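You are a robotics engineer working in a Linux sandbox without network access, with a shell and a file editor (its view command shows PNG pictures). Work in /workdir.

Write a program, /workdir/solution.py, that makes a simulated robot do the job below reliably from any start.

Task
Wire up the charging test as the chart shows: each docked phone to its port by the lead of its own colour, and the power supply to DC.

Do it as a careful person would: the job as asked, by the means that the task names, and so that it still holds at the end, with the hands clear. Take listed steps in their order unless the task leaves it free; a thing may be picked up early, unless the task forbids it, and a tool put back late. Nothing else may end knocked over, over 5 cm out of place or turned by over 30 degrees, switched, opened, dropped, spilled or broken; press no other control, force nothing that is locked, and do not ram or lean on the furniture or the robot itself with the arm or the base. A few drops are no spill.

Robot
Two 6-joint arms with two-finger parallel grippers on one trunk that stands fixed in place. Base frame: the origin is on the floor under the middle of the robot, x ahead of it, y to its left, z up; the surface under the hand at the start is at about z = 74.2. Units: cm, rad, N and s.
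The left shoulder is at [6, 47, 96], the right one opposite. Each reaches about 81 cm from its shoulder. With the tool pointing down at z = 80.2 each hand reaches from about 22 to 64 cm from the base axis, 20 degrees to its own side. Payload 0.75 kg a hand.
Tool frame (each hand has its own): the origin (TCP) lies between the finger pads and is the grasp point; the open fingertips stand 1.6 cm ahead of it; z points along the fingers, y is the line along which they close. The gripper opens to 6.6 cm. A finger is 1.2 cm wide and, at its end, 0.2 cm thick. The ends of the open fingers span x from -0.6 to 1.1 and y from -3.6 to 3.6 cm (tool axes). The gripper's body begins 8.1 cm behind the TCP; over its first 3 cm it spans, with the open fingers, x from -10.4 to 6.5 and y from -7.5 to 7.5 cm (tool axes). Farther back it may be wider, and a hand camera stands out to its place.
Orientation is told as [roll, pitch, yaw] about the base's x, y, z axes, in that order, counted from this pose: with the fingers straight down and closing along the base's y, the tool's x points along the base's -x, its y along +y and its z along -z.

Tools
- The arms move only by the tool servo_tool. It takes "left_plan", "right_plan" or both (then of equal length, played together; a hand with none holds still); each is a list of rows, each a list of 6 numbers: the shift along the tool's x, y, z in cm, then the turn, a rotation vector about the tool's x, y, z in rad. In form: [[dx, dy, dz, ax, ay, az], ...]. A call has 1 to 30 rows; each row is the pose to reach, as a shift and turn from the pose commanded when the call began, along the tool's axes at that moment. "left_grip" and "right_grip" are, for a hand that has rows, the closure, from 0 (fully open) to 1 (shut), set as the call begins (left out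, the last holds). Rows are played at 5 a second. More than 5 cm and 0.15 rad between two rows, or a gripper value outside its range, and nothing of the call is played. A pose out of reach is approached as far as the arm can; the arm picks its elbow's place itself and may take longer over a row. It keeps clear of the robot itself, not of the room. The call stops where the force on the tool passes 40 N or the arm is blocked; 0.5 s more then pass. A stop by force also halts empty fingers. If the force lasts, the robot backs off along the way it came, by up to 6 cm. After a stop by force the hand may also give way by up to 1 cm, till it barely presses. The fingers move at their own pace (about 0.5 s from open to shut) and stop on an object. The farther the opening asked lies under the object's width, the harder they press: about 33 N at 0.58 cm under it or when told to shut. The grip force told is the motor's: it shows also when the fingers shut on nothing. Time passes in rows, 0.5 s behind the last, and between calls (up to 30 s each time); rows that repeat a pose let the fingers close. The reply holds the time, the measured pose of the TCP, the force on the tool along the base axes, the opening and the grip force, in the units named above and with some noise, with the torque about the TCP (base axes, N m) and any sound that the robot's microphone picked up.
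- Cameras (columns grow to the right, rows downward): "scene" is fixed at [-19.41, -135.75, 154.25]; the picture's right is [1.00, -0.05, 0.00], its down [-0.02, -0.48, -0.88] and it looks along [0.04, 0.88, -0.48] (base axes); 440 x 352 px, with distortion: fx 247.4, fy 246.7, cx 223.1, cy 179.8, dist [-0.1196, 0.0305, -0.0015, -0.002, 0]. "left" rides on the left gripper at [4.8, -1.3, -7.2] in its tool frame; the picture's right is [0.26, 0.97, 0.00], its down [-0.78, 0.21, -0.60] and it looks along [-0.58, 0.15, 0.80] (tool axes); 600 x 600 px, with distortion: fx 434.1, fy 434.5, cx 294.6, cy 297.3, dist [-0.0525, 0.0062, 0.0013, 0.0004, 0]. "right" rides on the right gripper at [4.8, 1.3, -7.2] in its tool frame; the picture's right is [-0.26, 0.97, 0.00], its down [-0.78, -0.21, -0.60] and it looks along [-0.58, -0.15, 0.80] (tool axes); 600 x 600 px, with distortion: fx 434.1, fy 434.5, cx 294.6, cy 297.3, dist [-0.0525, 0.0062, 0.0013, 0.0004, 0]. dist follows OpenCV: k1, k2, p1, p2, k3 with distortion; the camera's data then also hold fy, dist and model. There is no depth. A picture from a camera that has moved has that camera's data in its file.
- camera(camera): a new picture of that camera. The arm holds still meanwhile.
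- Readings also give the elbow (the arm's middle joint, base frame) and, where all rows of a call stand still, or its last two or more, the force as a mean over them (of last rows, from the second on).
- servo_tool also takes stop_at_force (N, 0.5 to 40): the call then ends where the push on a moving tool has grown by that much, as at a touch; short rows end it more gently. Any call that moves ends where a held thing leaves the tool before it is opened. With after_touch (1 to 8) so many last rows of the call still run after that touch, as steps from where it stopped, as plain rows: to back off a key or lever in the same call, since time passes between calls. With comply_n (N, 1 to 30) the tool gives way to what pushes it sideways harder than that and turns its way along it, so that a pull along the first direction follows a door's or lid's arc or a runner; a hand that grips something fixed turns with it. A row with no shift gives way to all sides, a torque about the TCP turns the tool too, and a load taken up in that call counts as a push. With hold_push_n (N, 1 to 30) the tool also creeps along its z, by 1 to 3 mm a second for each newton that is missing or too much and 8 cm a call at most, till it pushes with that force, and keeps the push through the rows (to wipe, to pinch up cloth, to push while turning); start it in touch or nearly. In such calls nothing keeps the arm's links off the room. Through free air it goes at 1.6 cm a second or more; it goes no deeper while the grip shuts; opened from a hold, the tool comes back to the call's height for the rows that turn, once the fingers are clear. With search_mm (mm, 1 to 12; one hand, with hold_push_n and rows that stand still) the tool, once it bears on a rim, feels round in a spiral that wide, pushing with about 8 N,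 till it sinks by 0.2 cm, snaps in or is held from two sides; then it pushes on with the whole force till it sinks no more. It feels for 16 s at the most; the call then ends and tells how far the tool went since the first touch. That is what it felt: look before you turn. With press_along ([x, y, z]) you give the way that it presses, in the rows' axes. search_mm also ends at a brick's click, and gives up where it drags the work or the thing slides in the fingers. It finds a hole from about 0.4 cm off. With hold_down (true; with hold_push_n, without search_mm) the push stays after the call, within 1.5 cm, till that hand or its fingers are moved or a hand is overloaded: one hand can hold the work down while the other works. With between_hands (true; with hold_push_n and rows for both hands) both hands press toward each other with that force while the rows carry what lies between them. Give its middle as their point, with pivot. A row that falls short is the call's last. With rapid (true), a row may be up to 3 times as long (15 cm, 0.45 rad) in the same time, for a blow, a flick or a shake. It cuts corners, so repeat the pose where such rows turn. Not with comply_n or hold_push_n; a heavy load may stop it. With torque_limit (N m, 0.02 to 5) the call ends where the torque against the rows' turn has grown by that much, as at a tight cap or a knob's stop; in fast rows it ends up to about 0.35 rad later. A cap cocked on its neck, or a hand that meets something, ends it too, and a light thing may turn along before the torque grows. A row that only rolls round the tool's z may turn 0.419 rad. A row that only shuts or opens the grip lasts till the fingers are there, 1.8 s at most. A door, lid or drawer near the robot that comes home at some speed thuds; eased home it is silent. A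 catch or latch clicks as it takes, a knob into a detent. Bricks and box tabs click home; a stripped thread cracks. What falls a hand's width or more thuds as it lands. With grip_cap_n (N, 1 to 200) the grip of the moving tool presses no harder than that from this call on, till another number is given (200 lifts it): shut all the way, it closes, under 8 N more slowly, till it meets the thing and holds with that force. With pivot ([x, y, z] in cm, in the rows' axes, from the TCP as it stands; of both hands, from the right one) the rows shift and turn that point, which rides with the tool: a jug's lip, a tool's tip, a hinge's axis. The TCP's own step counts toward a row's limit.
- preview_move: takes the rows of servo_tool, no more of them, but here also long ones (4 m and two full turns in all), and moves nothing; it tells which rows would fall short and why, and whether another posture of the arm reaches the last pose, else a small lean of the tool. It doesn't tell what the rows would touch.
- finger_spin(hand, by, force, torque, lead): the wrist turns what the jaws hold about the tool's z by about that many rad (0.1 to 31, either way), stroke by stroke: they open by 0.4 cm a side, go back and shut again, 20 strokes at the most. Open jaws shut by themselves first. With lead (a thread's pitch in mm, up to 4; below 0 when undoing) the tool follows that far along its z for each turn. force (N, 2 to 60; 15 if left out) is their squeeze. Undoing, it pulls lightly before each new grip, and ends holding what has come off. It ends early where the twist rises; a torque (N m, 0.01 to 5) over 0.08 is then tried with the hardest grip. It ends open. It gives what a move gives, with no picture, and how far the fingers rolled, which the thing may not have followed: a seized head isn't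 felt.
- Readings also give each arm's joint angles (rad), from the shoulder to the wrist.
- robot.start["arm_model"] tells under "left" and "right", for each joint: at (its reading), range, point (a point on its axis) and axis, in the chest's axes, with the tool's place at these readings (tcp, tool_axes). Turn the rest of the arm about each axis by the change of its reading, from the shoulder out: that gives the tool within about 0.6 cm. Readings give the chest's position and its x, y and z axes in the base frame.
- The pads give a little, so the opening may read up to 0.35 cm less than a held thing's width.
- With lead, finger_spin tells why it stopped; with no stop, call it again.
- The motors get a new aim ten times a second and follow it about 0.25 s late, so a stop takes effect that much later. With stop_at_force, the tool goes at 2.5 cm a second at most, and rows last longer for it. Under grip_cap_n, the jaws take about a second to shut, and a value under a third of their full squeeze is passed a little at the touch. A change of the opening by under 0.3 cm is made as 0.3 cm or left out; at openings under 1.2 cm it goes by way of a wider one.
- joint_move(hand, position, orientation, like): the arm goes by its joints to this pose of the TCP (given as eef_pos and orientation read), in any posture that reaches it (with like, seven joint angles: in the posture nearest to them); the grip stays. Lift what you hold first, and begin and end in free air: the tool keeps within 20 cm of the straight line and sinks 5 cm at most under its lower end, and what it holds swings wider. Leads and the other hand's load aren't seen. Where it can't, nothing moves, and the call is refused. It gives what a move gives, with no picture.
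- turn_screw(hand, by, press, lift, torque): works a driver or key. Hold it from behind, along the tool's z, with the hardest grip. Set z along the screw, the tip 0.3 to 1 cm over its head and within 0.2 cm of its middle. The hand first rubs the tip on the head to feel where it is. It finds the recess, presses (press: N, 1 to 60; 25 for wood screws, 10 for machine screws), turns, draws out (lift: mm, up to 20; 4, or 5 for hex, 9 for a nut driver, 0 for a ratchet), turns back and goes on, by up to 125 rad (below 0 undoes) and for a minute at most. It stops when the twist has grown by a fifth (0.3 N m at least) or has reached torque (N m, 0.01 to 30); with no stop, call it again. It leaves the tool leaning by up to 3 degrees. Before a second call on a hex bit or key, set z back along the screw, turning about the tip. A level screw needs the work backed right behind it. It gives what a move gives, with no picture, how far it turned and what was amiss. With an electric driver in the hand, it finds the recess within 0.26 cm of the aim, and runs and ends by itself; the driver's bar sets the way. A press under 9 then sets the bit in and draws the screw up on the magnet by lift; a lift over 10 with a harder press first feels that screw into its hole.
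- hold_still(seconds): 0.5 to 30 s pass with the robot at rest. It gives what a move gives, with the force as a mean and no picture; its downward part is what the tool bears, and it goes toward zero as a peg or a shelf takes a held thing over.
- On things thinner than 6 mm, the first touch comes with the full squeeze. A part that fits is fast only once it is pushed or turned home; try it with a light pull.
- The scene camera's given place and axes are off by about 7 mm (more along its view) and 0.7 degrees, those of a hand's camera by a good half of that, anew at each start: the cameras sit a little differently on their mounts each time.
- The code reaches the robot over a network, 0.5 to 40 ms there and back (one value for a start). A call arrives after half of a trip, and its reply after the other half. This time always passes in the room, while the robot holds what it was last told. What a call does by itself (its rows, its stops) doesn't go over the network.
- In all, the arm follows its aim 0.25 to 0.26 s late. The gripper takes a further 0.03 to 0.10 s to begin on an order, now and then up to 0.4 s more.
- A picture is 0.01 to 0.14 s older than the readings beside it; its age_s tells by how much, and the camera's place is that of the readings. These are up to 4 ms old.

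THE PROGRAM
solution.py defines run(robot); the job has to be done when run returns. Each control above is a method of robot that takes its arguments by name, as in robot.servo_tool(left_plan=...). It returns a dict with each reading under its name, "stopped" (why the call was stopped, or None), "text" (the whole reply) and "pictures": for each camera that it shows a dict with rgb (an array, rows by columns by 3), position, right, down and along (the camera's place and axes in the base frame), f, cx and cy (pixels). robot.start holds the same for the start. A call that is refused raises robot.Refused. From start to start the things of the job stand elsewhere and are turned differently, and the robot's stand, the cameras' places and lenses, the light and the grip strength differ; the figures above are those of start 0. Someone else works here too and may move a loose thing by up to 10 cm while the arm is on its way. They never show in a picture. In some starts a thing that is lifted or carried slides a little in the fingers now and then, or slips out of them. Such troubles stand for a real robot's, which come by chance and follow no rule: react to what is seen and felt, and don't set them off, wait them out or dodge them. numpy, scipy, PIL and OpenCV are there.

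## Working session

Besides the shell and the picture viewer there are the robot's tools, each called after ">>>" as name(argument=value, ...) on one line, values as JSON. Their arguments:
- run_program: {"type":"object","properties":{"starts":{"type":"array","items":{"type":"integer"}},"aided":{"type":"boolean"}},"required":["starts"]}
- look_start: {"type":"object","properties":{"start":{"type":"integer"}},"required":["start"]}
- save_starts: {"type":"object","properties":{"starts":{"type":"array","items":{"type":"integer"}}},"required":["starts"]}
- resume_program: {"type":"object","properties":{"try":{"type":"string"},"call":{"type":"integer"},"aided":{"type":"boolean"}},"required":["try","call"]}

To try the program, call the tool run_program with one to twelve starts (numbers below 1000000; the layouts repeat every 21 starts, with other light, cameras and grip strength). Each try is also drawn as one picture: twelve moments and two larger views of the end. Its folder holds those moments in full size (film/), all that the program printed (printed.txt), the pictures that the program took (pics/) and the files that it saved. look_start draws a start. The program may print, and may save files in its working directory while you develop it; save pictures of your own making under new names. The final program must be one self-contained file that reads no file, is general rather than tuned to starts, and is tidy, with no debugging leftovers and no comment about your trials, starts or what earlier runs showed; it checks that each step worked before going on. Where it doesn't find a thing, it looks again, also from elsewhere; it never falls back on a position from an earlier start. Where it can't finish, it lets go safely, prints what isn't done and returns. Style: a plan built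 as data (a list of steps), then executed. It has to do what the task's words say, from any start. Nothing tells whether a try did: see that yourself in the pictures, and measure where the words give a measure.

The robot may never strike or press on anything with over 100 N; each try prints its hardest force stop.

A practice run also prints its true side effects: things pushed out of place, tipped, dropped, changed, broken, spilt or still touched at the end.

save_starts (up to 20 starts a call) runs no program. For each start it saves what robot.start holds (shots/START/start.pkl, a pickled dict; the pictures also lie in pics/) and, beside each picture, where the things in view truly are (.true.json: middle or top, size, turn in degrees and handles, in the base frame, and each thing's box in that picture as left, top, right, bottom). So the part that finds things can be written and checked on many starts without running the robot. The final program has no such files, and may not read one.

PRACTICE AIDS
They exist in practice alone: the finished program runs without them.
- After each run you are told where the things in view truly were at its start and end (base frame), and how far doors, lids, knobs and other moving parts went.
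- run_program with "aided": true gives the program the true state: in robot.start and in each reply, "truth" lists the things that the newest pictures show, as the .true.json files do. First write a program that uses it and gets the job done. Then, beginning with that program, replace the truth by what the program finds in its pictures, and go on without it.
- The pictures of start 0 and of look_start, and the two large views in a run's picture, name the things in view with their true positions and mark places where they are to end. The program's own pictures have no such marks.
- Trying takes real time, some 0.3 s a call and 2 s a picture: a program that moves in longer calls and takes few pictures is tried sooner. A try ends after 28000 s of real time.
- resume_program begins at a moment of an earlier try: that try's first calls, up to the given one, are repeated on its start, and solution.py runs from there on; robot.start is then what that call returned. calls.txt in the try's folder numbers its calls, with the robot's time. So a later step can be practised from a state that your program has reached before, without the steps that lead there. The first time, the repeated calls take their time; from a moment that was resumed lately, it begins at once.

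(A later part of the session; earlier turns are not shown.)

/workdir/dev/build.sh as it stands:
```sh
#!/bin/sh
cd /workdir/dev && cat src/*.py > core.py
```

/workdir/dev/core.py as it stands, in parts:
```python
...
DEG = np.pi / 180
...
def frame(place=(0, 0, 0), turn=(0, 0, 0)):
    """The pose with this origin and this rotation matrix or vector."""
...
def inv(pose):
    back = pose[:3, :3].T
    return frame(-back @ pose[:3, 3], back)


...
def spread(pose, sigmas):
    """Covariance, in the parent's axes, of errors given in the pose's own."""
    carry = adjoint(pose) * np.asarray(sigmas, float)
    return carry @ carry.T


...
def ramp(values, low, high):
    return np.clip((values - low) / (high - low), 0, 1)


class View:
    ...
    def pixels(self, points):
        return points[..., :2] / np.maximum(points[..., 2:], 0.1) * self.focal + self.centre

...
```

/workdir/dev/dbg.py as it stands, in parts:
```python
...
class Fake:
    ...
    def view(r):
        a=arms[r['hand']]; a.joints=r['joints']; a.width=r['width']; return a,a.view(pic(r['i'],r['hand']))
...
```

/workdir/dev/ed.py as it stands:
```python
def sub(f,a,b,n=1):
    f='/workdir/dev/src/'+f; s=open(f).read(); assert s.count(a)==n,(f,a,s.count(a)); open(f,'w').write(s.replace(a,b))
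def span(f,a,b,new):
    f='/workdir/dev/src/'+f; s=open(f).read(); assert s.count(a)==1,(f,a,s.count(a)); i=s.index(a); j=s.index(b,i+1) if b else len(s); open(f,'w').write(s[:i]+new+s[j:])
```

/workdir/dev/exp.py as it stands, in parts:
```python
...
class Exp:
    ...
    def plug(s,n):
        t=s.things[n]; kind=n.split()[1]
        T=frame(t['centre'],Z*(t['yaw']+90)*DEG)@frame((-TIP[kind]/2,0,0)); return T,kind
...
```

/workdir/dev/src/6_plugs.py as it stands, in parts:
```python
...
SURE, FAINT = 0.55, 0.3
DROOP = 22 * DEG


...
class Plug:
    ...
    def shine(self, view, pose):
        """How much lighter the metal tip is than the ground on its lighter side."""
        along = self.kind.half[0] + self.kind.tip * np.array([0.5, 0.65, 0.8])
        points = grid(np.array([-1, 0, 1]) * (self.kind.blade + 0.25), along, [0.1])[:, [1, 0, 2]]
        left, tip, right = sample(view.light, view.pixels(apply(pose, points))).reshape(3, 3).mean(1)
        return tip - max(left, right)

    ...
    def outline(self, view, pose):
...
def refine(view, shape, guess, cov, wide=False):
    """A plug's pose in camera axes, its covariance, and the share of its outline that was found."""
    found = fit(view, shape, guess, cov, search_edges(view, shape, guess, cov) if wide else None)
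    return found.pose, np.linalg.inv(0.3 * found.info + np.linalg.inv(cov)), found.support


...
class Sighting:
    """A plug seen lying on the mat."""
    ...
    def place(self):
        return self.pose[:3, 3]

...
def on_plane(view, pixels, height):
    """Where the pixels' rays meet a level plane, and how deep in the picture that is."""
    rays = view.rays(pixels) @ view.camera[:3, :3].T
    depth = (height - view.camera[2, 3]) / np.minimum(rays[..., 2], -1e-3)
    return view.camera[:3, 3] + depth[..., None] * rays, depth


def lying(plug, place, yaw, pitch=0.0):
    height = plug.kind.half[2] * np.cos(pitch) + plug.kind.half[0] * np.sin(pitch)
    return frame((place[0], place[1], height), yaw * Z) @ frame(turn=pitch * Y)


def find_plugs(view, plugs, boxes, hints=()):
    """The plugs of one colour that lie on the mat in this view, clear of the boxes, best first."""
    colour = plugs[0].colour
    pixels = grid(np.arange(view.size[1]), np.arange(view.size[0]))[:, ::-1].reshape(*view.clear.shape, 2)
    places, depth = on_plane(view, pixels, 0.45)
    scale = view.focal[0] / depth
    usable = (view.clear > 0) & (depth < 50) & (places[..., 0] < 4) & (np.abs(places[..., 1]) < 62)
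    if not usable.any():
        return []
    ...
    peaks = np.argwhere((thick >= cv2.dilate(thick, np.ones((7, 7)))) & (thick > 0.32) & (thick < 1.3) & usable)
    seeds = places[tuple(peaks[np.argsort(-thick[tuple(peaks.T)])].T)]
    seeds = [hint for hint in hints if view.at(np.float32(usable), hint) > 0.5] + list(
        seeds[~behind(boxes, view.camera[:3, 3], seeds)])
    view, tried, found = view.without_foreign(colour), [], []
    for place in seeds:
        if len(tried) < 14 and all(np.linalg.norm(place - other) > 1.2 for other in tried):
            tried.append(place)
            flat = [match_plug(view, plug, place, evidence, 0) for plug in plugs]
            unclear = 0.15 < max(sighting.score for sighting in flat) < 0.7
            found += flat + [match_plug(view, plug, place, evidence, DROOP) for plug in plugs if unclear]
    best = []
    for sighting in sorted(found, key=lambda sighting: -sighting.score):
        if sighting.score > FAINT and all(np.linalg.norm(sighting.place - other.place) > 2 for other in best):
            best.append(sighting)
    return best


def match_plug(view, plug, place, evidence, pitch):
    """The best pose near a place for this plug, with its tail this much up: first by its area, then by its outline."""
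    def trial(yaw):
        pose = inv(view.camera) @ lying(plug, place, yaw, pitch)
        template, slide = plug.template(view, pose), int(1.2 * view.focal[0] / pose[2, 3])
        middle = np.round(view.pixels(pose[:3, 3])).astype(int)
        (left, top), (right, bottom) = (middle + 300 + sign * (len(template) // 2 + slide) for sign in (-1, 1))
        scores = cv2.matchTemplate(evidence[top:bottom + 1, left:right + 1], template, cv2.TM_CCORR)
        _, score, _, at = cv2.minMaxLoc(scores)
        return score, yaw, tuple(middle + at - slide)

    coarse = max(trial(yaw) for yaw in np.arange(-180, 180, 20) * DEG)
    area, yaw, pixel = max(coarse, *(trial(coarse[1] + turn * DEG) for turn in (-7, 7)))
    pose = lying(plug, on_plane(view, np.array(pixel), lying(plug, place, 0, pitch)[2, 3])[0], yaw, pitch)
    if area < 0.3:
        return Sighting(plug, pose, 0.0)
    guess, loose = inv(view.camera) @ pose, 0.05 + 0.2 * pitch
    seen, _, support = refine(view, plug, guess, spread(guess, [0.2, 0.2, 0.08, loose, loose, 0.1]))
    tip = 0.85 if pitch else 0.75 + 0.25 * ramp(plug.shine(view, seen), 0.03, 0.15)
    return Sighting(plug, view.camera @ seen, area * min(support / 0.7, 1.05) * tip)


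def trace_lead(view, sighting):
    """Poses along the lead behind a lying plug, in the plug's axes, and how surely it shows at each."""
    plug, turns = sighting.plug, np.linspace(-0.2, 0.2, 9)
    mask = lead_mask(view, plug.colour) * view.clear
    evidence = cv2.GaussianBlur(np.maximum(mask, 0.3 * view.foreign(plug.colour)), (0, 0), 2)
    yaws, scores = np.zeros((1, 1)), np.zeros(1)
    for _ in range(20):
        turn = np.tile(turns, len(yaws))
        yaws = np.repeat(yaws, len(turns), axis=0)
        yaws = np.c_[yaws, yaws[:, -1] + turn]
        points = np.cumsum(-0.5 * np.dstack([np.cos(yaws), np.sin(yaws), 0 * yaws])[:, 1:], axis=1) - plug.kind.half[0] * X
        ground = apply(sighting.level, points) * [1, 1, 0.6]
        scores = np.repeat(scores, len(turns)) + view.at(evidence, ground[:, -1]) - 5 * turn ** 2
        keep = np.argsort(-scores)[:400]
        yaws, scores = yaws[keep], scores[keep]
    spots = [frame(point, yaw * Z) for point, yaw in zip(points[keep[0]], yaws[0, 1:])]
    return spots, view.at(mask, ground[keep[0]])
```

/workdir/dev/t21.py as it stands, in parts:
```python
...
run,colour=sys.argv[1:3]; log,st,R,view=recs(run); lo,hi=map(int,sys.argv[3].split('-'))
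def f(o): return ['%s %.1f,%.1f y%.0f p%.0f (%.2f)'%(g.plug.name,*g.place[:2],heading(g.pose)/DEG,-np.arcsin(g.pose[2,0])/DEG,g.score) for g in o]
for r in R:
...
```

View /workdir/dev/z.png

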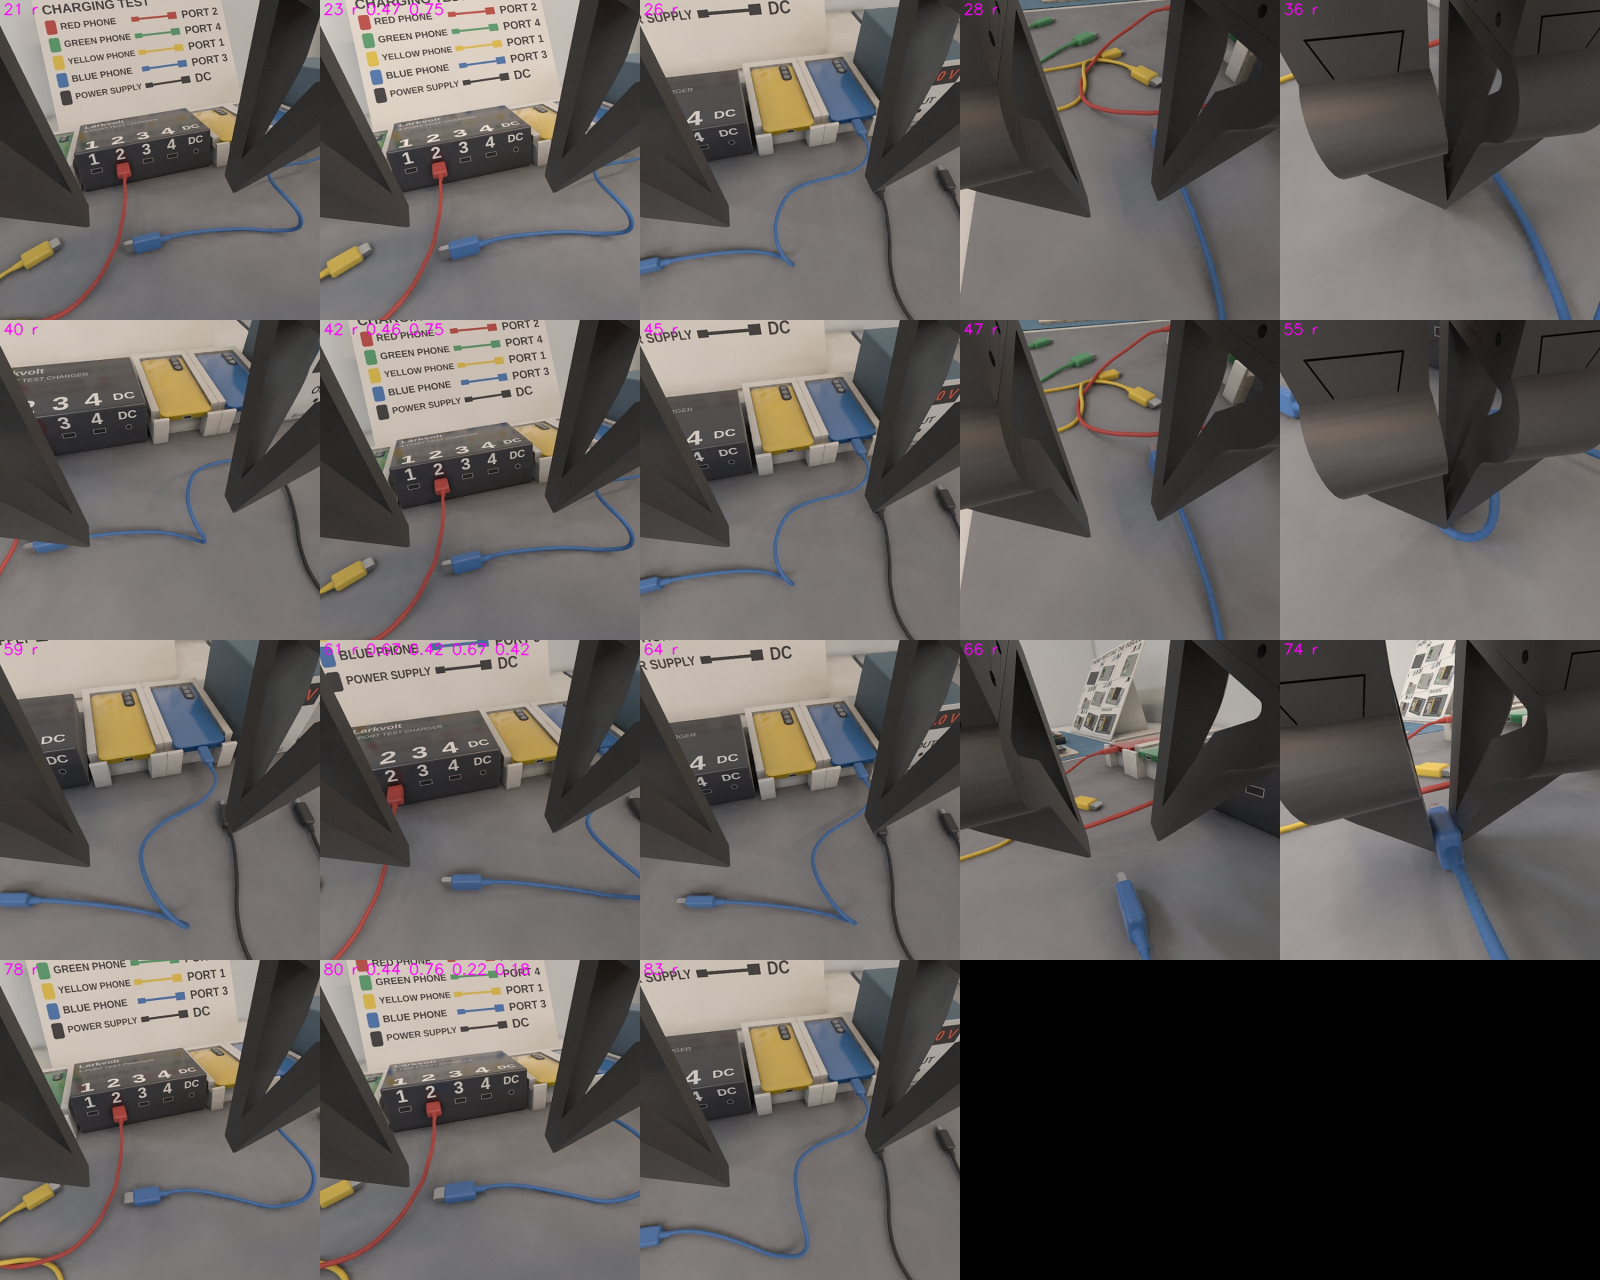

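```bash
cd /workdir/dev && python3 - <<'E'
from ed import *
f='6_plugs.py'
span(f,'def lying(','def find_plugs','''def lying(plug, place, yaw, pitch=0.0, roll=0.0):
    turn = Rotation.from_euler("xyz", [roll, pitch, yaw]).as_matrix()
    return frame((place[0], place[1], np.abs(turn[2]) @ plug.kind.half), turn)


''')
sub(f,'DROOP = 22 * DEG\n','ODD_STANCES = (22 * DEG, 0), (0, 90 * DEG), (0, 45 * DEG), (0, -45 * DEG)\n')
span(f,'            flat = [match_plug','    best = []','''            flat = [match_plug(view, plug, place, evidence) for plug in plugs]
            stances = ODD_STANCES if 0.15 < max(sighting.score for sighting in flat) < 0.8 else ()
            found += flat + [match_plug(view, plug, place, evidence, *stance) for plug in plugs for stance in stances]
''')
span(f,'def match_plug(','def trace_lead','''def match_plug(view, plug, place, evidence, pitch=0.0, roll=0.0):
    """The best pose near a place for this plug, pitched and rolled about so: first by its area, then by its outline."""
    def trial(yaw):
        pose = inv(view.camera) @ lying(plug, place, yaw, pitch, roll)
        template, slide = plug.template(view, pose), int(1.2 * view.focal[0] / pose[2, 3])
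        middle = np.round(view.pixels(pose[:3, 3])).astype(int)
        (left, top), (right, bottom) = (middle + 300 + sign * (len(template) // 2 + slide) for sign in (-1, 1))
        scores = cv2.matchTemplate(evidence[top:bottom + 1, left:right + 1], template, cv2.TM_CCORR)
        _, score, _, at = cv2.minMaxLoc(scores)
        return score, yaw, tuple(middle + at - slide)

    coarse = max(trial(yaw) for yaw in np.arange(-180, 180, 20) * DEG)
    area, yaw, pixel = max(coarse, *(trial(coarse[1] + turn * DEG) for turn in (-7, 7)))
    height = lying(plug, place, 0, pitch, roll)[2, 3]
    pose = lying(plug, on_plane(view, np.array(pixel), height)[0], yaw, pitch, roll)
    if area < 0.3:
        return Sighting(plug, pose, 0.0)
    guess = inv(view.camera) @ pose
    upright = inv(view.camera) @ frame(pose[:3, 3], yaw * Z)
    cov = spread(upright, [0.2, 0.2, 0.08, 0.25 if roll else 0.05, 0.13 if pitch else 0.05, 0.1])
    seen, _, support = refine(view, plug, guess, cov)
    tip = 0.85 if pitch or roll else 0.75 + 0.25 * ramp(plug.shine(view, seen), 0.03, 0.15)
    return Sighting(plug, view.camera @ seen, area * min(support / 0.7, 1.05) * tip)


''')
E
sh build.sh; sed -i "s/y%.0f p%.0f (%.2f)/y%.0f p%.0f r%.0f (%.2f)/; s/-np.arcsin(g.pose\[2,0\])\/DEG,/-np.arcsin(g.pose[2,0])\/DEG,np.arctan2(g.pose[2,1],g.pose[2,2])\/DEG,/" t21.py; python3 t21.py 025_start2 blue 0-100;  python3 t21.py 026_start2 blue 20-100; for c in yellow green black; do python3 t21.py 025_start2 $c 0-25; done
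```

```text
4 l 0.3 1.1 wide -13.2,40.9 y-1 p-0 r1 (0.42) | wide -13.2,40.4 y0 p-0 r40 (0.46) wide -16.9,40.1 y179 p0 r-46 (0.36)
6 l 0.2 0.1 slim -11.6,2.5 y88 p1 r-1 (0.95) | slim -11.6,2.5 y88 p1 r-1 (0.95)
8 l 0.3 0.7 wide -11.7,2.5 y89 p-1 r12 (0.65) | wide -11.8,2.5 y89 p0 r92 (0.78) slim -15.0,2.8 y88 p-4 r27 (0.33)
13 r 0.1 0.3 slim 0.7,-23.0 y-178 p0 r1 (0.48) | wide 0.2,-23.2 y-176 p0 r55 (0.50)
15 r 0.3 0.9 slim -11.7,2.9 y87 p-0 r-0 (0.50) slim 0.9,-25.2 y177 p-2 r-0 (0.41) | slim -12.4,2.2 y88 p-1 r105 (0.55) wide 0.5,-24.9 y170 p-2 r-37 (0.47)
22 l 0.2 0.2 slim -11.7,2.6 y88 p1 r-0 (0.96) | slim -11.7,2.6 y88 p1 r-0 (0.96)
45 l 0.2 0.5 slim -14.7,1.7 y102 p1 r0 (0.57) | slim -14.7,1.7 y103 p2 r50 (0.80) slim -15.6,1.6 y103 p-0 r-92 (0.54)
68 l 0.1 0.1 slim -12.8,1.5 y87 p0 r-1 (0.93) | slim -12.8,1.5 y87 p0 r-1 (0.93)
21 r 0.1 0.4 wide -11.5,2.5 y89 p-0 r1 (0.74) | wide -11.9,2.5 y89 p0 r91 (0.82)
23 r 0.1 0.4 wide -11.5,2.5 y89 p-0 r2 (0.73) | wide -11.9,2.5 y90 p-0 r91 (0.82)
26 r 0.3 1.0 slim -11.7,2.5 y88 p0 r-0 (0.51) slim 0.9,-25.3 y178 p-1 r1 (0.33) | slim -11.8,2.1 y81 p22 r1 (0.62) slim 0.6,-25.0 y-180 p-0 r53 (0.40)
40 r 0.1 0.3 | slim -11.9,2.6 y86 p2 r96 (0.32)
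42 r 0.1 0.4 wide -11.5,2.5 y89 p0 r1 (0.74) | wide -11.9,2.5 y89 p-0 r91 (0.82)
45 r 0.2 0.4 slim -11.7,2.5 y88 p1 r-0 (0.51) | slim -12.2,2.2 y89 p-0 r-64 (0.61)
59 r 0.3 0.8 slim -12.1,-2.3 y76 p0 r-7 (0.48) | wide -12.3,-2.3 y76 p0 r92 (0.71) slim -13.4,-3.4 y-102 p6 r83 (0.48)
61 r 0.2 0.1 slim -12.1,-2.2 y76 p-1 r-1 (0.84) | slim -12.1,-2.2 y76 p-1 r-1 (0.84)
64 r 0.3 0.9 slim -12.0,-1.9 y76 p-1 r-3 (0.68) | wide -12.3,-2.3 y76 p0 r92 (0.81) slim -13.5,-3.4 y-103 p5 r82 (0.42) wide 0.3,-24.9 y172 p-4 r-29 (0.40)
78 r 0.1 0.1 wide -12.8,2.3 y83 p0 r-1 (0.96) | wide -12.8,2.3 y83 p0 r-1 (0.96)
80 r 0.2 0.2 wide -12.8,2.3 y83 p0 r-1 (0.97) | wide -12.8,2.3 y83 p0 r-1 (0.97)
83 r 0.2 0.7 wide -12.8,2.0 y83 p0 r1 (0.38) slim 1.0,-25.3 y177 p-1 r1 (0.32) | wide -13.0,2.0 y79 p18 r-2 (0.63) slim 0.6,-24.7 y-179 p0 r38 (0.40)
4 l 0.5 1.9 slim -11.9,19.1 y15 p0 r-0 (0.72) | slim -11.9,19.1 y15 p0 r-0 (0.72) slim -13.2,19.7 y18 p-4 r108 (0.44) slim -7.2,50.6 y-174 p-2 r43 (0.36)
6 l 0.4 1.2 wide -9.5,13.4 y-62 p0 r1 (0.92) slim -11.9,19.2 y14 p0 r-0 (0.66) | wide -9.5,13.4 y-62 p0 r1 (0.92) slim -11.9,19.2 y14 p0 r-0 (0.66) slim -15.1,17.1 y69 p-0 r97 (0.47) slim -16.4,14.5 y83 p0 r78 (0.36)
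8 l 0.4 1.3 wide -9.5,13.4 y-61 p1 r2 (0.98) slim -12.0,19.1 y15 p0 r1 (0.50) | wide -9.5,13.4 y-61 p1 r2 (0.98) slim -11.7,18.8 y39 p22 r1 (0.57) wide -12.9,17.4 y14 p-3 r114 (0.41)
10 l 0.4 1.6 slim -12.0,19.1 y16 p-0 r-2 (0.52) wide -9.6,13.4 y-63 p0 r-0 (0.40) | slim -12.1,19.5 y1 p18 r-0 (0.58) wide -10.1,14.1 y-61 p16 r1 (0.50)
15 r 0.1 0.3 | slim -18.5,10.5 y18 p1 r93 (0.34)
22 l 0.4 1.6 wide -9.6,13.4 y-62 p1 r1 (0.77) slim -12.0,19.1 y14 p-1 r1 (0.62) | wide -9.6,13.4 y-62 p1 r1 (0.77) slim -12.0,19.1 y14 p-1 r1 (0.62) slim -10.5,12.6 y-68 p-0 r70 (0.45)
4 l 0.2 0.2 wide -14.2,24.4 y33 p0 r-0 (0.95) slim -19.1,32.1 y33 p-0 r1 (0.94) | wide -14.2,24.4 y33 p0 r-0 (0.95) slim -19.1,32.1 y33 p-0 r1 (0.94)
6 l 0.1 0.3 wide -14.2,24.5 y33 p0 r0 (0.95) | wide -14.2,24.5 y33 p0 r0 (0.95) slim -18.9,31.9 y48 p23 r-1 (0.33)
8 l 0.1 0.4 wide -14.2,24.5 y33 p0 r1 (0.74) | wide -14.2,24.5 y33 p0 r1 (0.74)
10 l 0.2 0.7 wide -14.2,24.3 y33 p0 r0 (0.35) | wide -14.2,24.3 y33 p0 r0 (0.35)
4 l 0.2 0.6 round -0.2,15.4 y92 p-0 r0 (0.32) | round -0.2,13.9 y-93 p-0 r-46 (0.44) round -1.4,15.8 y88 p2 r71 (0.36) round -8.1,49.4 y91 p-0 r-48 (0.30)
6 l 0.1 0.4 | round -1.1,13.5 y-91 p1 r-44 (0.40)
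8 l 0.2 0.6 | round -1.0,22.3 y-90 p0 r55 (0.38) round -1.6,13.1 y-92 p2 r-27 (0.32)
10 l 0.2 1.0 round -0.6,24.5 y94 p-2 r-0 (0.30) | round -0.9,24.6 y93 p-0 r35 (0.50) round -2.4,15.6 y94 p1 r-32 (0.32)
13 r 0.4 1.8 round -8.4,-23.8 y-11 p-0 r-1 (0.88) round -10.2,-32.6 y-11 p-0 r1 (0.76) round 1.4,-28.7 y172 p-1 r2 (0.31) | round -8.4,-23.8 y-11 p-0 r-1 (0.88) round -10.2,-32.6 y-11 p-0 r1 (0.76) round -10.6,-32.7 y-12 p-0 r-10 (0.64) round 1.1,-28.7 y177 p-0 r-41 (0.54) round -17.1,-39.6 y-2 p0 r65 (0.45) round -13.3,-39.8 y-3 p2 r70 (0.40) round -8.9,-40.0 y1 p3 r50 (0.37) round 1.5,-29.0 y177 p0 r109 (0.31) round -10.2,-32.4 y-7 p0 r55 (0.30)
15 r 0.3 0.9 round -10.8,-32.5 y-13 p0 r0 (0.43) | round -10.9,-32.1 y-13 p0 r99 (0.49) round -0.2,-15.6 y-96 p1 r-53 (0.36) round -0.6,-22.6 y-64 p24 r-1 (0.34) round -0.9,-13.4 y86 p0 r75 (0.32)
17 r 0.4 1.3 round -0.7,-22.5 y93 p-3 r-0 (0.33) | round -1.1,-22.3 y88 p-1 r39 (0.43) round -1.5,-13.1 y91 p-0 r-56 (0.39) round -0.4,-16.3 y143 p1 r-40 (0.37) round 1.9,-17.8 y-33 p1 r42 (0.35)
19 r 0.4 1.5 round -8.4,-23.8 y-11 p1 r-2 (0.91) round -10.1,-32.6 y-12 p1 r0 (0.61) round 0.7,-11.7 y-139 p1 r0 (0.34) | round -8.4,-23.8 y-11 p1 r-2 (0.91) round -10.1,-32.6 y-12 p1 r0 (0.61) round 0.3,-12.2 y-142 p1 r31 (0.39) round -0.8,-15.6 y-95 p-3 r56 (0.36)
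22 l 0.1 0.5 round -0.2,13.7 y-92 p-0 r0 (0.35) | round -0.8,13.4 y-91 p1 r58 (0.44)
```

```bash
cd /workdir && ls dev dev/src && wc -l dev/src/*.py && cat dev/build.sh && cat dev/src/1_geometry.py dev/src/2_pictures.py
```

```text
dev:
__pycache__
an1.py
an2.py
an3.py
an4.py
an5.py
an6.py
an7.py
an8.py
an9.py
ba0.py
ba1.py
ba2.py
ba3.py
build.sh
core.py
core_old.py
crop.py
data.py
dbg.py
ed.py
exp.py
exp2.py
exp3.py
gb.pkl
layouts.pkl
lg.sh
lib.py
m1.png
m2.png
m3.png
m4.png
mont.py
plot.py
resume.py
show.py
sm.sh
src
src_017
src_021
src_023
stub.py
t1.py
t10.py
t11.py
t12.py
t13.py
t14.py
t15.py
t16.py
t17.py
t18.py
t19.py
t2.py
t20.py
t21.py
t22.py
t23.py
t3.py
t4.py
t5.py
t6.py
t7.py
t8.py
t9.py
tracer.py
vis.py
wrap.py
z.png
z1.png
zoom.py

dev/src:
1_geometry.py
2_pictures.py
3_shapes.py
4_arm.py
5_calibration.py
6_plugs.py
7_chart.py
8_ways.py
9_job.py
  103 dev/src/1_geometry.py
  222 dev/src/2_pictures.py
  125 dev/src/3_shapes.py
  227 dev/src/4_arm.py
   91 dev/src/5_calibration.py
  255 dev/src/6_plugs.py
   73 dev/src/7_chart.py
  235 dev/src/8_ways.py
  538 dev/src/9_job.py
 1869 total
#!/bin/sh
cd /workdir/dev && cat src/*.py > core.py
"""Wire up the charging test as its chart shows.

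Lengths are in cm, angles in rad and forces in N; a pose is a 4x4 matrix.
The rig frame lies on the mat under the middle of the charger's front, with x
into the rig, y to the left and z up. A plug's frame lies in the middle of its
body, with x toward its metal tip.
"""
import copy
import itertools
from dataclasses import dataclass, replace

import cv2
import numpy as np
from scipy.optimize import linear_sum_assignment
from scipy.spatial.transform import Rotation

HANDS = ("left", "right")
MAT_Z = 74.2
X, Y, Z = np.eye(3)
DEG = np.pi / 180
FINGERS_DOWN = np.diag([-1.0, 1.0, -1.0])


class Trouble(Exception):
    """A step did not work."""


class Hopeless(Trouble):
    """A step cannot be done as things lie now."""


# ------------------------------------------------------------------ geometry

def unit(v):
    v = np.asarray(v, float)
    return v / (np.linalg.norm(v, axis=-1, keepdims=True) + 1e-12)


def wrap(angle):
    return (angle + np.pi) % (2 * np.pi) - np.pi


def frame(place=(0, 0, 0), turn=(0, 0, 0)):
    """The pose with this origin and this rotation matrix or vector."""
    turn = np.array(turn, float)
    pose = np.eye(4)
    pose[:3, :3] = turn if turn.ndim == 2 else cv2.Rodrigues(turn)[0]
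    pose[:3, 3] = place
    return pose


def inv(pose):
    back = pose[:3, :3].T
    return frame(-back @ pose[:3, 3], back)


def apply(pose, points):
    return np.asarray(points, float) @ pose[:3, :3].T + pose[:3, 3]


def twist(pose):
    return np.r_[pose[:3, 3], Rotation.from_matrix(pose[:3, :3]).as_rotvec()]


def untwist(vector):
    return frame(vector[:3], vector[3:])


def adjoint(pose):
    """Takes a small twist from the pose's own axes to its parent's."""
    turn, out = pose[:3, :3], np.zeros((6, 6))
    out[:3, :3] = out[3:, 3:] = turn
    out[:3, 3:] = np.cross(pose[:3, 3], turn.T).T
    return out


def spread(pose, sigmas):
    """Covariance, in the parent's axes, of errors given in the pose's own."""
    carry = adjoint(pose) * np.asarray(sigmas, float)
    return carry @ carry.T


def shifted(pose, by):
    return frame(by) @ pose


def heading(pose):
    return np.arctan2(pose[1, 0], pose[0, 0])


def tool_pose(place, angles):
    """The tool at this place and [roll, pitch, yaw]."""
    return frame(place, Rotation.from_euler("xyz", angles).as_matrix() @ FINGERS_DOWN)


def tool_angles(pose):
    return Rotation.from_matrix(pose[:3, :3] @ FINGERS_DOWN).as_euler("xyz")


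def grid(*axes):
    return np.stack(np.meshgrid(*axes, indexing="ij"), -1).reshape(-1, len(axes)).astype(float)


# ------------------------------------------------------------------ pictures

HUES = {"red": 28 * DEG, "yellow": 80 * DEG, "green": 160 * DEG, "blue": -112 * DEG}
STEP, RIDGE, GROOVE, EITHER = range(4)


def sample(image, pixels):
    """The image at these pixel places, which have any leading shape."""
    flat = pixels.reshape(-1, 2).astype(np.float32)
    count, row = len(flat), 1024
    flat = np.resize(flat, (count // row + 1, row, 2))
    values = cv2.remap(image, flat, None, cv2.INTER_LINEAR)
    return values.reshape((-1,) + image.shape[2:])[:count].reshape(pixels.shape[:-1] + image.shape[2:])


def ramp(values, low, high):
    return np.clip((values - low) / (high - low), 0, 1)


class View:
    """A hand camera's picture, upright and free of distortion."""

    def __init__(self, picture):
        rows, columns = picture["rgb"].shape[:2]
        self.focal = np.array([picture["f"], picture.get("fy", picture["f"])])
        lens = np.array([[self.focal[0], 0, picture["cx"]], [0, self.focal[1], picture["cy"]], [0, 0, 1.0]])
        bend = np.asarray(picture.get("dist", np.zeros(5)), float)
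        maps = cv2.initUndistortRectifyMap(lens, bend, None, lens, (columns, rows), cv2.CV_32FC1)
        flat = cv2.remap(np.ascontiguousarray(picture["rgb"]), *maps, cv2.INTER_CUBIC,
                         borderMode=cv2.BORDER_REPLICATE)
        self.rgb = flat[::-1, ::-1].astype(np.float32)
        self.size = np.array([columns, rows])
        self.centre = self.size - 1 - lens[:2, 2]
        axes = np.array([picture["right"], picture["down"], picture["along"]]).T * [-1, -1, 1]
        self.told = frame(picture["position"], Rotation.from_matrix(axes).as_matrix())
        self.camera = None
        self.light = np.log(self.rgb.mean(2) + 20)
        self.chroma = self._chroma()
        self.clear = np.ones((rows, columns), np.float32)
        self._slopes = {}

    def _chroma(self):
        """Two colour axes that ignore brightness, with the colour cast taken out."""
        logs = np.log(cv2.GaussianBlur(self.rgb, (0, 0), 0.7) + 12)
        chroma = logs @ np.array([[1, 0.577], [-1, 0.577], [0, -1.155]], np.float32) * 0.707
        lit = chroma[::4, ::4][self.light[::4, ::4] >= np.median(self.light)]
        return chroma - np.median(lit, axis=0)

    def colour(self, name):
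        """How surely each pixel has this colour, from 0 to 1."""
        along = self.chroma @ np.float32([np.cos(HUES[name]), np.sin(HUES[name])])
        across = self.chroma @ np.float32([-np.sin(HUES[name]), np.cos(HUES[name])])
        return ramp(along, 0.15, 0.35) * ramp(np.arctan2(np.abs(across), along), 0.55, 0.4)

    def coloured(self):
        return ramp(np.linalg.norm(self.chroma, axis=2), 0.15, 0.35)

    def foreign(self, colour):
        """How surely each pixel has a colour other than this one."""
        return self.coloured() * (1 - self.colour(colour)) if colour in HUES else self.coloured()

    def without_foreign(self, colour):
        """This view, with what has other colours counted as hidden."""
        view = copy.copy(self)
        solid = cv2.erode(np.uint8(self.foreign(colour) > 0.5), np.ones((3, 3)))
        view.clear = self.clear * (1 - cv2.dilate(solid, np.ones((7, 7))))
        return view

    def pixels(self, points):
        return points[..., :2] / np.maximum(points[..., 2:], 0.1) * self.focal + self.centre

    def at(self, image, points):
        """An image's values where these points, given in rig axes, appear."""
        return sample(image, self.pixels(apply(inv(self.camera), points)))

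    def rays(self, pixels):
        flat = (pixels - self.centre) / self.focal
        return np.concatenate([flat, np.ones_like(flat[..., :1])], -1)

    def slopes(self, blur, key="light"):
        """First and second derivatives of the brightness or of one colour."""
        if (blur, key) not in self._slopes:
            if key in HUES:
                image = self.chroma @ np.float32([np.cos(HUES[key]), np.sin(HUES[key])])
            else:
                image = self.light
            image = cv2.GaussianBlur(image, (0, 0), blur)
            first = [cv2.Sobel(image, -1, *order, scale=blur / 8) for order in ((1, 0), (0, 1))]
            second = [cv2.Sobel(image, -1, *order, scale=blur ** 2 / 4) for order in ((2, 0), (1, 1), (0, 2))]
            self._slopes[blur, key] = np.dstack(first), np.dstack(second)
        return self._slopes[blur, key]

    def response(self, pixels, normals, kinds, blur, key="light"):
        """Edge strength at pixels[i, :] for an edge of kinds[i] across normals[i]."""
        first, second = (sample(image, pixels) for image in self.slopes(blur, key))
        nx, ny, kinds = normals[:, :1], normals[:, 1:], kinds[:, None]
        step = first[..., 0] * nx + first[..., 1] * ny
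        skew = 0.7 * np.abs(first[..., 1] * nx - first[..., 0] * ny)
        ridge = -(second[..., 0] * nx * nx + 2 * second[..., 1] * nx * ny + second[..., 2] * ny * ny)
        return np.select([kinds == STEP, kinds == EITHER, kinds == RIDGE],
                         [step - skew, np.abs(step) - skew, ridge], -ridge)

    def peaks(self, pixels, normals, kinds, reach, key):
        """Offsets along each normal at which an edge lies, and how sure each is."""
        steps = np.arange(-reach - 1, reach + 2)
        line = pixels[:, None] + steps[:, None] * normals[:, None]
        along = normals[:, None, ::-1] * [-1.5, 1.5]
        strength = sum(self.response(line + k * along, normals, kinds, 1.0, key) for k in (-1, 0, 1)) / 3
        before, at, after = strength[:, :-2], strength[:, 1:-1], strength[:, 2:]
        top = (at > before) & (at >= after) & (at > 0.008)
        fraction = 0.5 * (before - after) / np.minimum(before - 2 * at + after, -1e-9)
        return steps[1:-1] + np.where(top, fraction, 0), np.where(top, at ** 2 / (at ** 2 + 0.025 ** 2), 0)

    def motion(self, points, normals):
        """Pixels that each point moves along its normal for a twist in camera axes."""
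        scaled = normals * self.focal / points[:, 2:]
        gain = np.c_[scaled, -(scaled * points[:, :2]).sum(1) / points[:, 2]]
        return np.c_[gain, np.cross(points, gain)]


def behind(boxes, eye, points):
    """Which points are hidden from the eye by one of the boxes."""
    rays = points - eye
    rays = np.where(np.abs(rays) < 1e-9, 1e-9, rays)
    low, high = (boxes[:, None, 0] + 0.1 - eye) / rays, (boxes[:, None, 1] - 0.1 - eye) / rays
    enter, leave = np.minimum(low, high).max(2), np.maximum(low, high).min(2)
    return ((enter < leave) & (enter < 1) & (leave > 0)).any(0)


class Edges:
    """A shape known by straight edges: (from, to, bright side, kind, samples)."""

    key = "light"

    def __init__(self, lines, boxes=None, masked=True):
        rows = []
        for start, end, side, kind, count in lines:
            start, end = np.array(start, float), np.array(end, float)
            for part in (np.arange(count) + 0.5) / count:
                rows.append(np.r_[start + part * (end - start), unit(end - start), side, kind])
        rows = np.array(rows)
        self.points, self.along, self.sides, self.kinds = rows[:, :3], rows[:, 3:6], rows[:, 6:9], rows[:, 9]
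        self.boxes, self.masked = boxes, masked

    def outline(self, view, pose):
        """Points, image normals and kinds of the edges that the view should show."""
        points, turn = apply(pose, self.points), pose[:3, :3].T
        pixels = view.pixels(points)
        along = view.pixels(points + 0.01 * self.along @ turn) - pixels
        side = view.pixels(points + 0.01 * self.sides @ turn) - pixels
        normals = unit(along)[:, ::-1] * [-1, 1]
        normals *= np.where((normals * side).sum(1) < 0, -1, 1)[:, None]
        seen = (points[:, 2] > 2) & ((pixels > 4) & (pixels < view.size - 5)).all(1)
        seen &= np.linalg.norm(along, axis=1) * points[:, 2] > 0.002 * view.focal[0]
        if self.masked:
            seen &= sample(view.clear, pixels) > 0.5
        if self.boxes is not None:
            seen &= ~behind(self.boxes, inv(pose)[:3, 3], self.points)
        return points[seen], normals[seen], self.kinds[seen]


@dataclass
class Fit:
    """A shape's pose in camera axes, and what the picture alone says about it."""
    pose: np.ndarray
    info: np.ndarray
    pull: np.ndarray
    support: float
    count: float


def fit(view, shape, guess, cov, start=None, widths=(4, 2.5, 1.5, 1, 1)):
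    """Draws a shape onto the edges in the view, from a guess with this covariance."""
    pose = guess if start is None else start
    prior = np.linalg.inv(cov)
    for width in widths:
        points, normals, kinds = shape.outline(view, pose)
        if len(points) < 6:
            return Fit(guess, np.zeros((6, 6)), np.zeros(6), 0.0, 0.0)
        gain = view.motion(points, normals)
        offsets, sure = view.peaks(view.pixels(points), normals, kinds, int(2.5 * width + 1), shape.key)
        step, strayed = np.zeros(6), twist(pose @ inv(guess))
        for _ in range(4):
            match = sure * np.exp(-0.5 * ((offsets - (gain @ step)[:, None]) / width) ** 2)
            total = match.sum(1)
            errors = (match * offsets).sum(1) / (total + 1e-9)
            weights = total / (total + 0.3)
            weighted = gain.T * weights / width ** 2
            info = weighted @ gain
            step = np.linalg.solve(info + prior, weighted @ errors - prior @ strayed)
        pose = untwist(step) @ pose
    return Fit(pose, info, weighted @ (errors - gain @ step), weights.mean(), weights.sum())


def search(view, points, score, guess, cov, trials):
    """The pose near the guess at which score(pixels of the points, for each trial) is highest."""
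    rng = np.random.default_rng(0)
    prior, root = np.linalg.inv(cov), np.linalg.cholesky(cov)
    points = apply(guess, points)
    tried = rng.standard_normal((trials, 6)) @ root.T * 1.3
    for scale in (0.4, 0.25, 0.15, 0.08, 0.04, 0):
        turns = Rotation.from_rotvec(tried[:, 3:]).as_matrix()
        pixels = view.pixels(np.float32(points @ turns.transpose(0, 2, 1) + tried[:, None, :3]))
        best = tried[np.argsort(0.5 * ((tried @ prior) * tried).sum(1) - score(pixels))[:30]]
        around = np.repeat(best, trials // 90, axis=0)
        steps = scale * rng.uniform(0.2, 1.2, (len(around), 1)) * rng.standard_normal(around.shape)
        tried = np.vstack([best, around + steps @ root.T])
    return untwist(best[0]) @ guess


def search_edges(view, shape, guess, cov):
    points, normals, kinds = shape.outline(view, guess)
    if len(points) < 6:
        return guess

    def score(pixels):
        strength = view.response(pixels.transpose(1, 0, 2), normals, kinds, 2.5, shape.key)
        return 60 * (np.maximum(strength, 0) ** 2 / (strength ** 2 + 0.05 ** 2)).mean(0)

    return search(view, apply(inv(guess), points), score, guess, cov, trials=1500)
```

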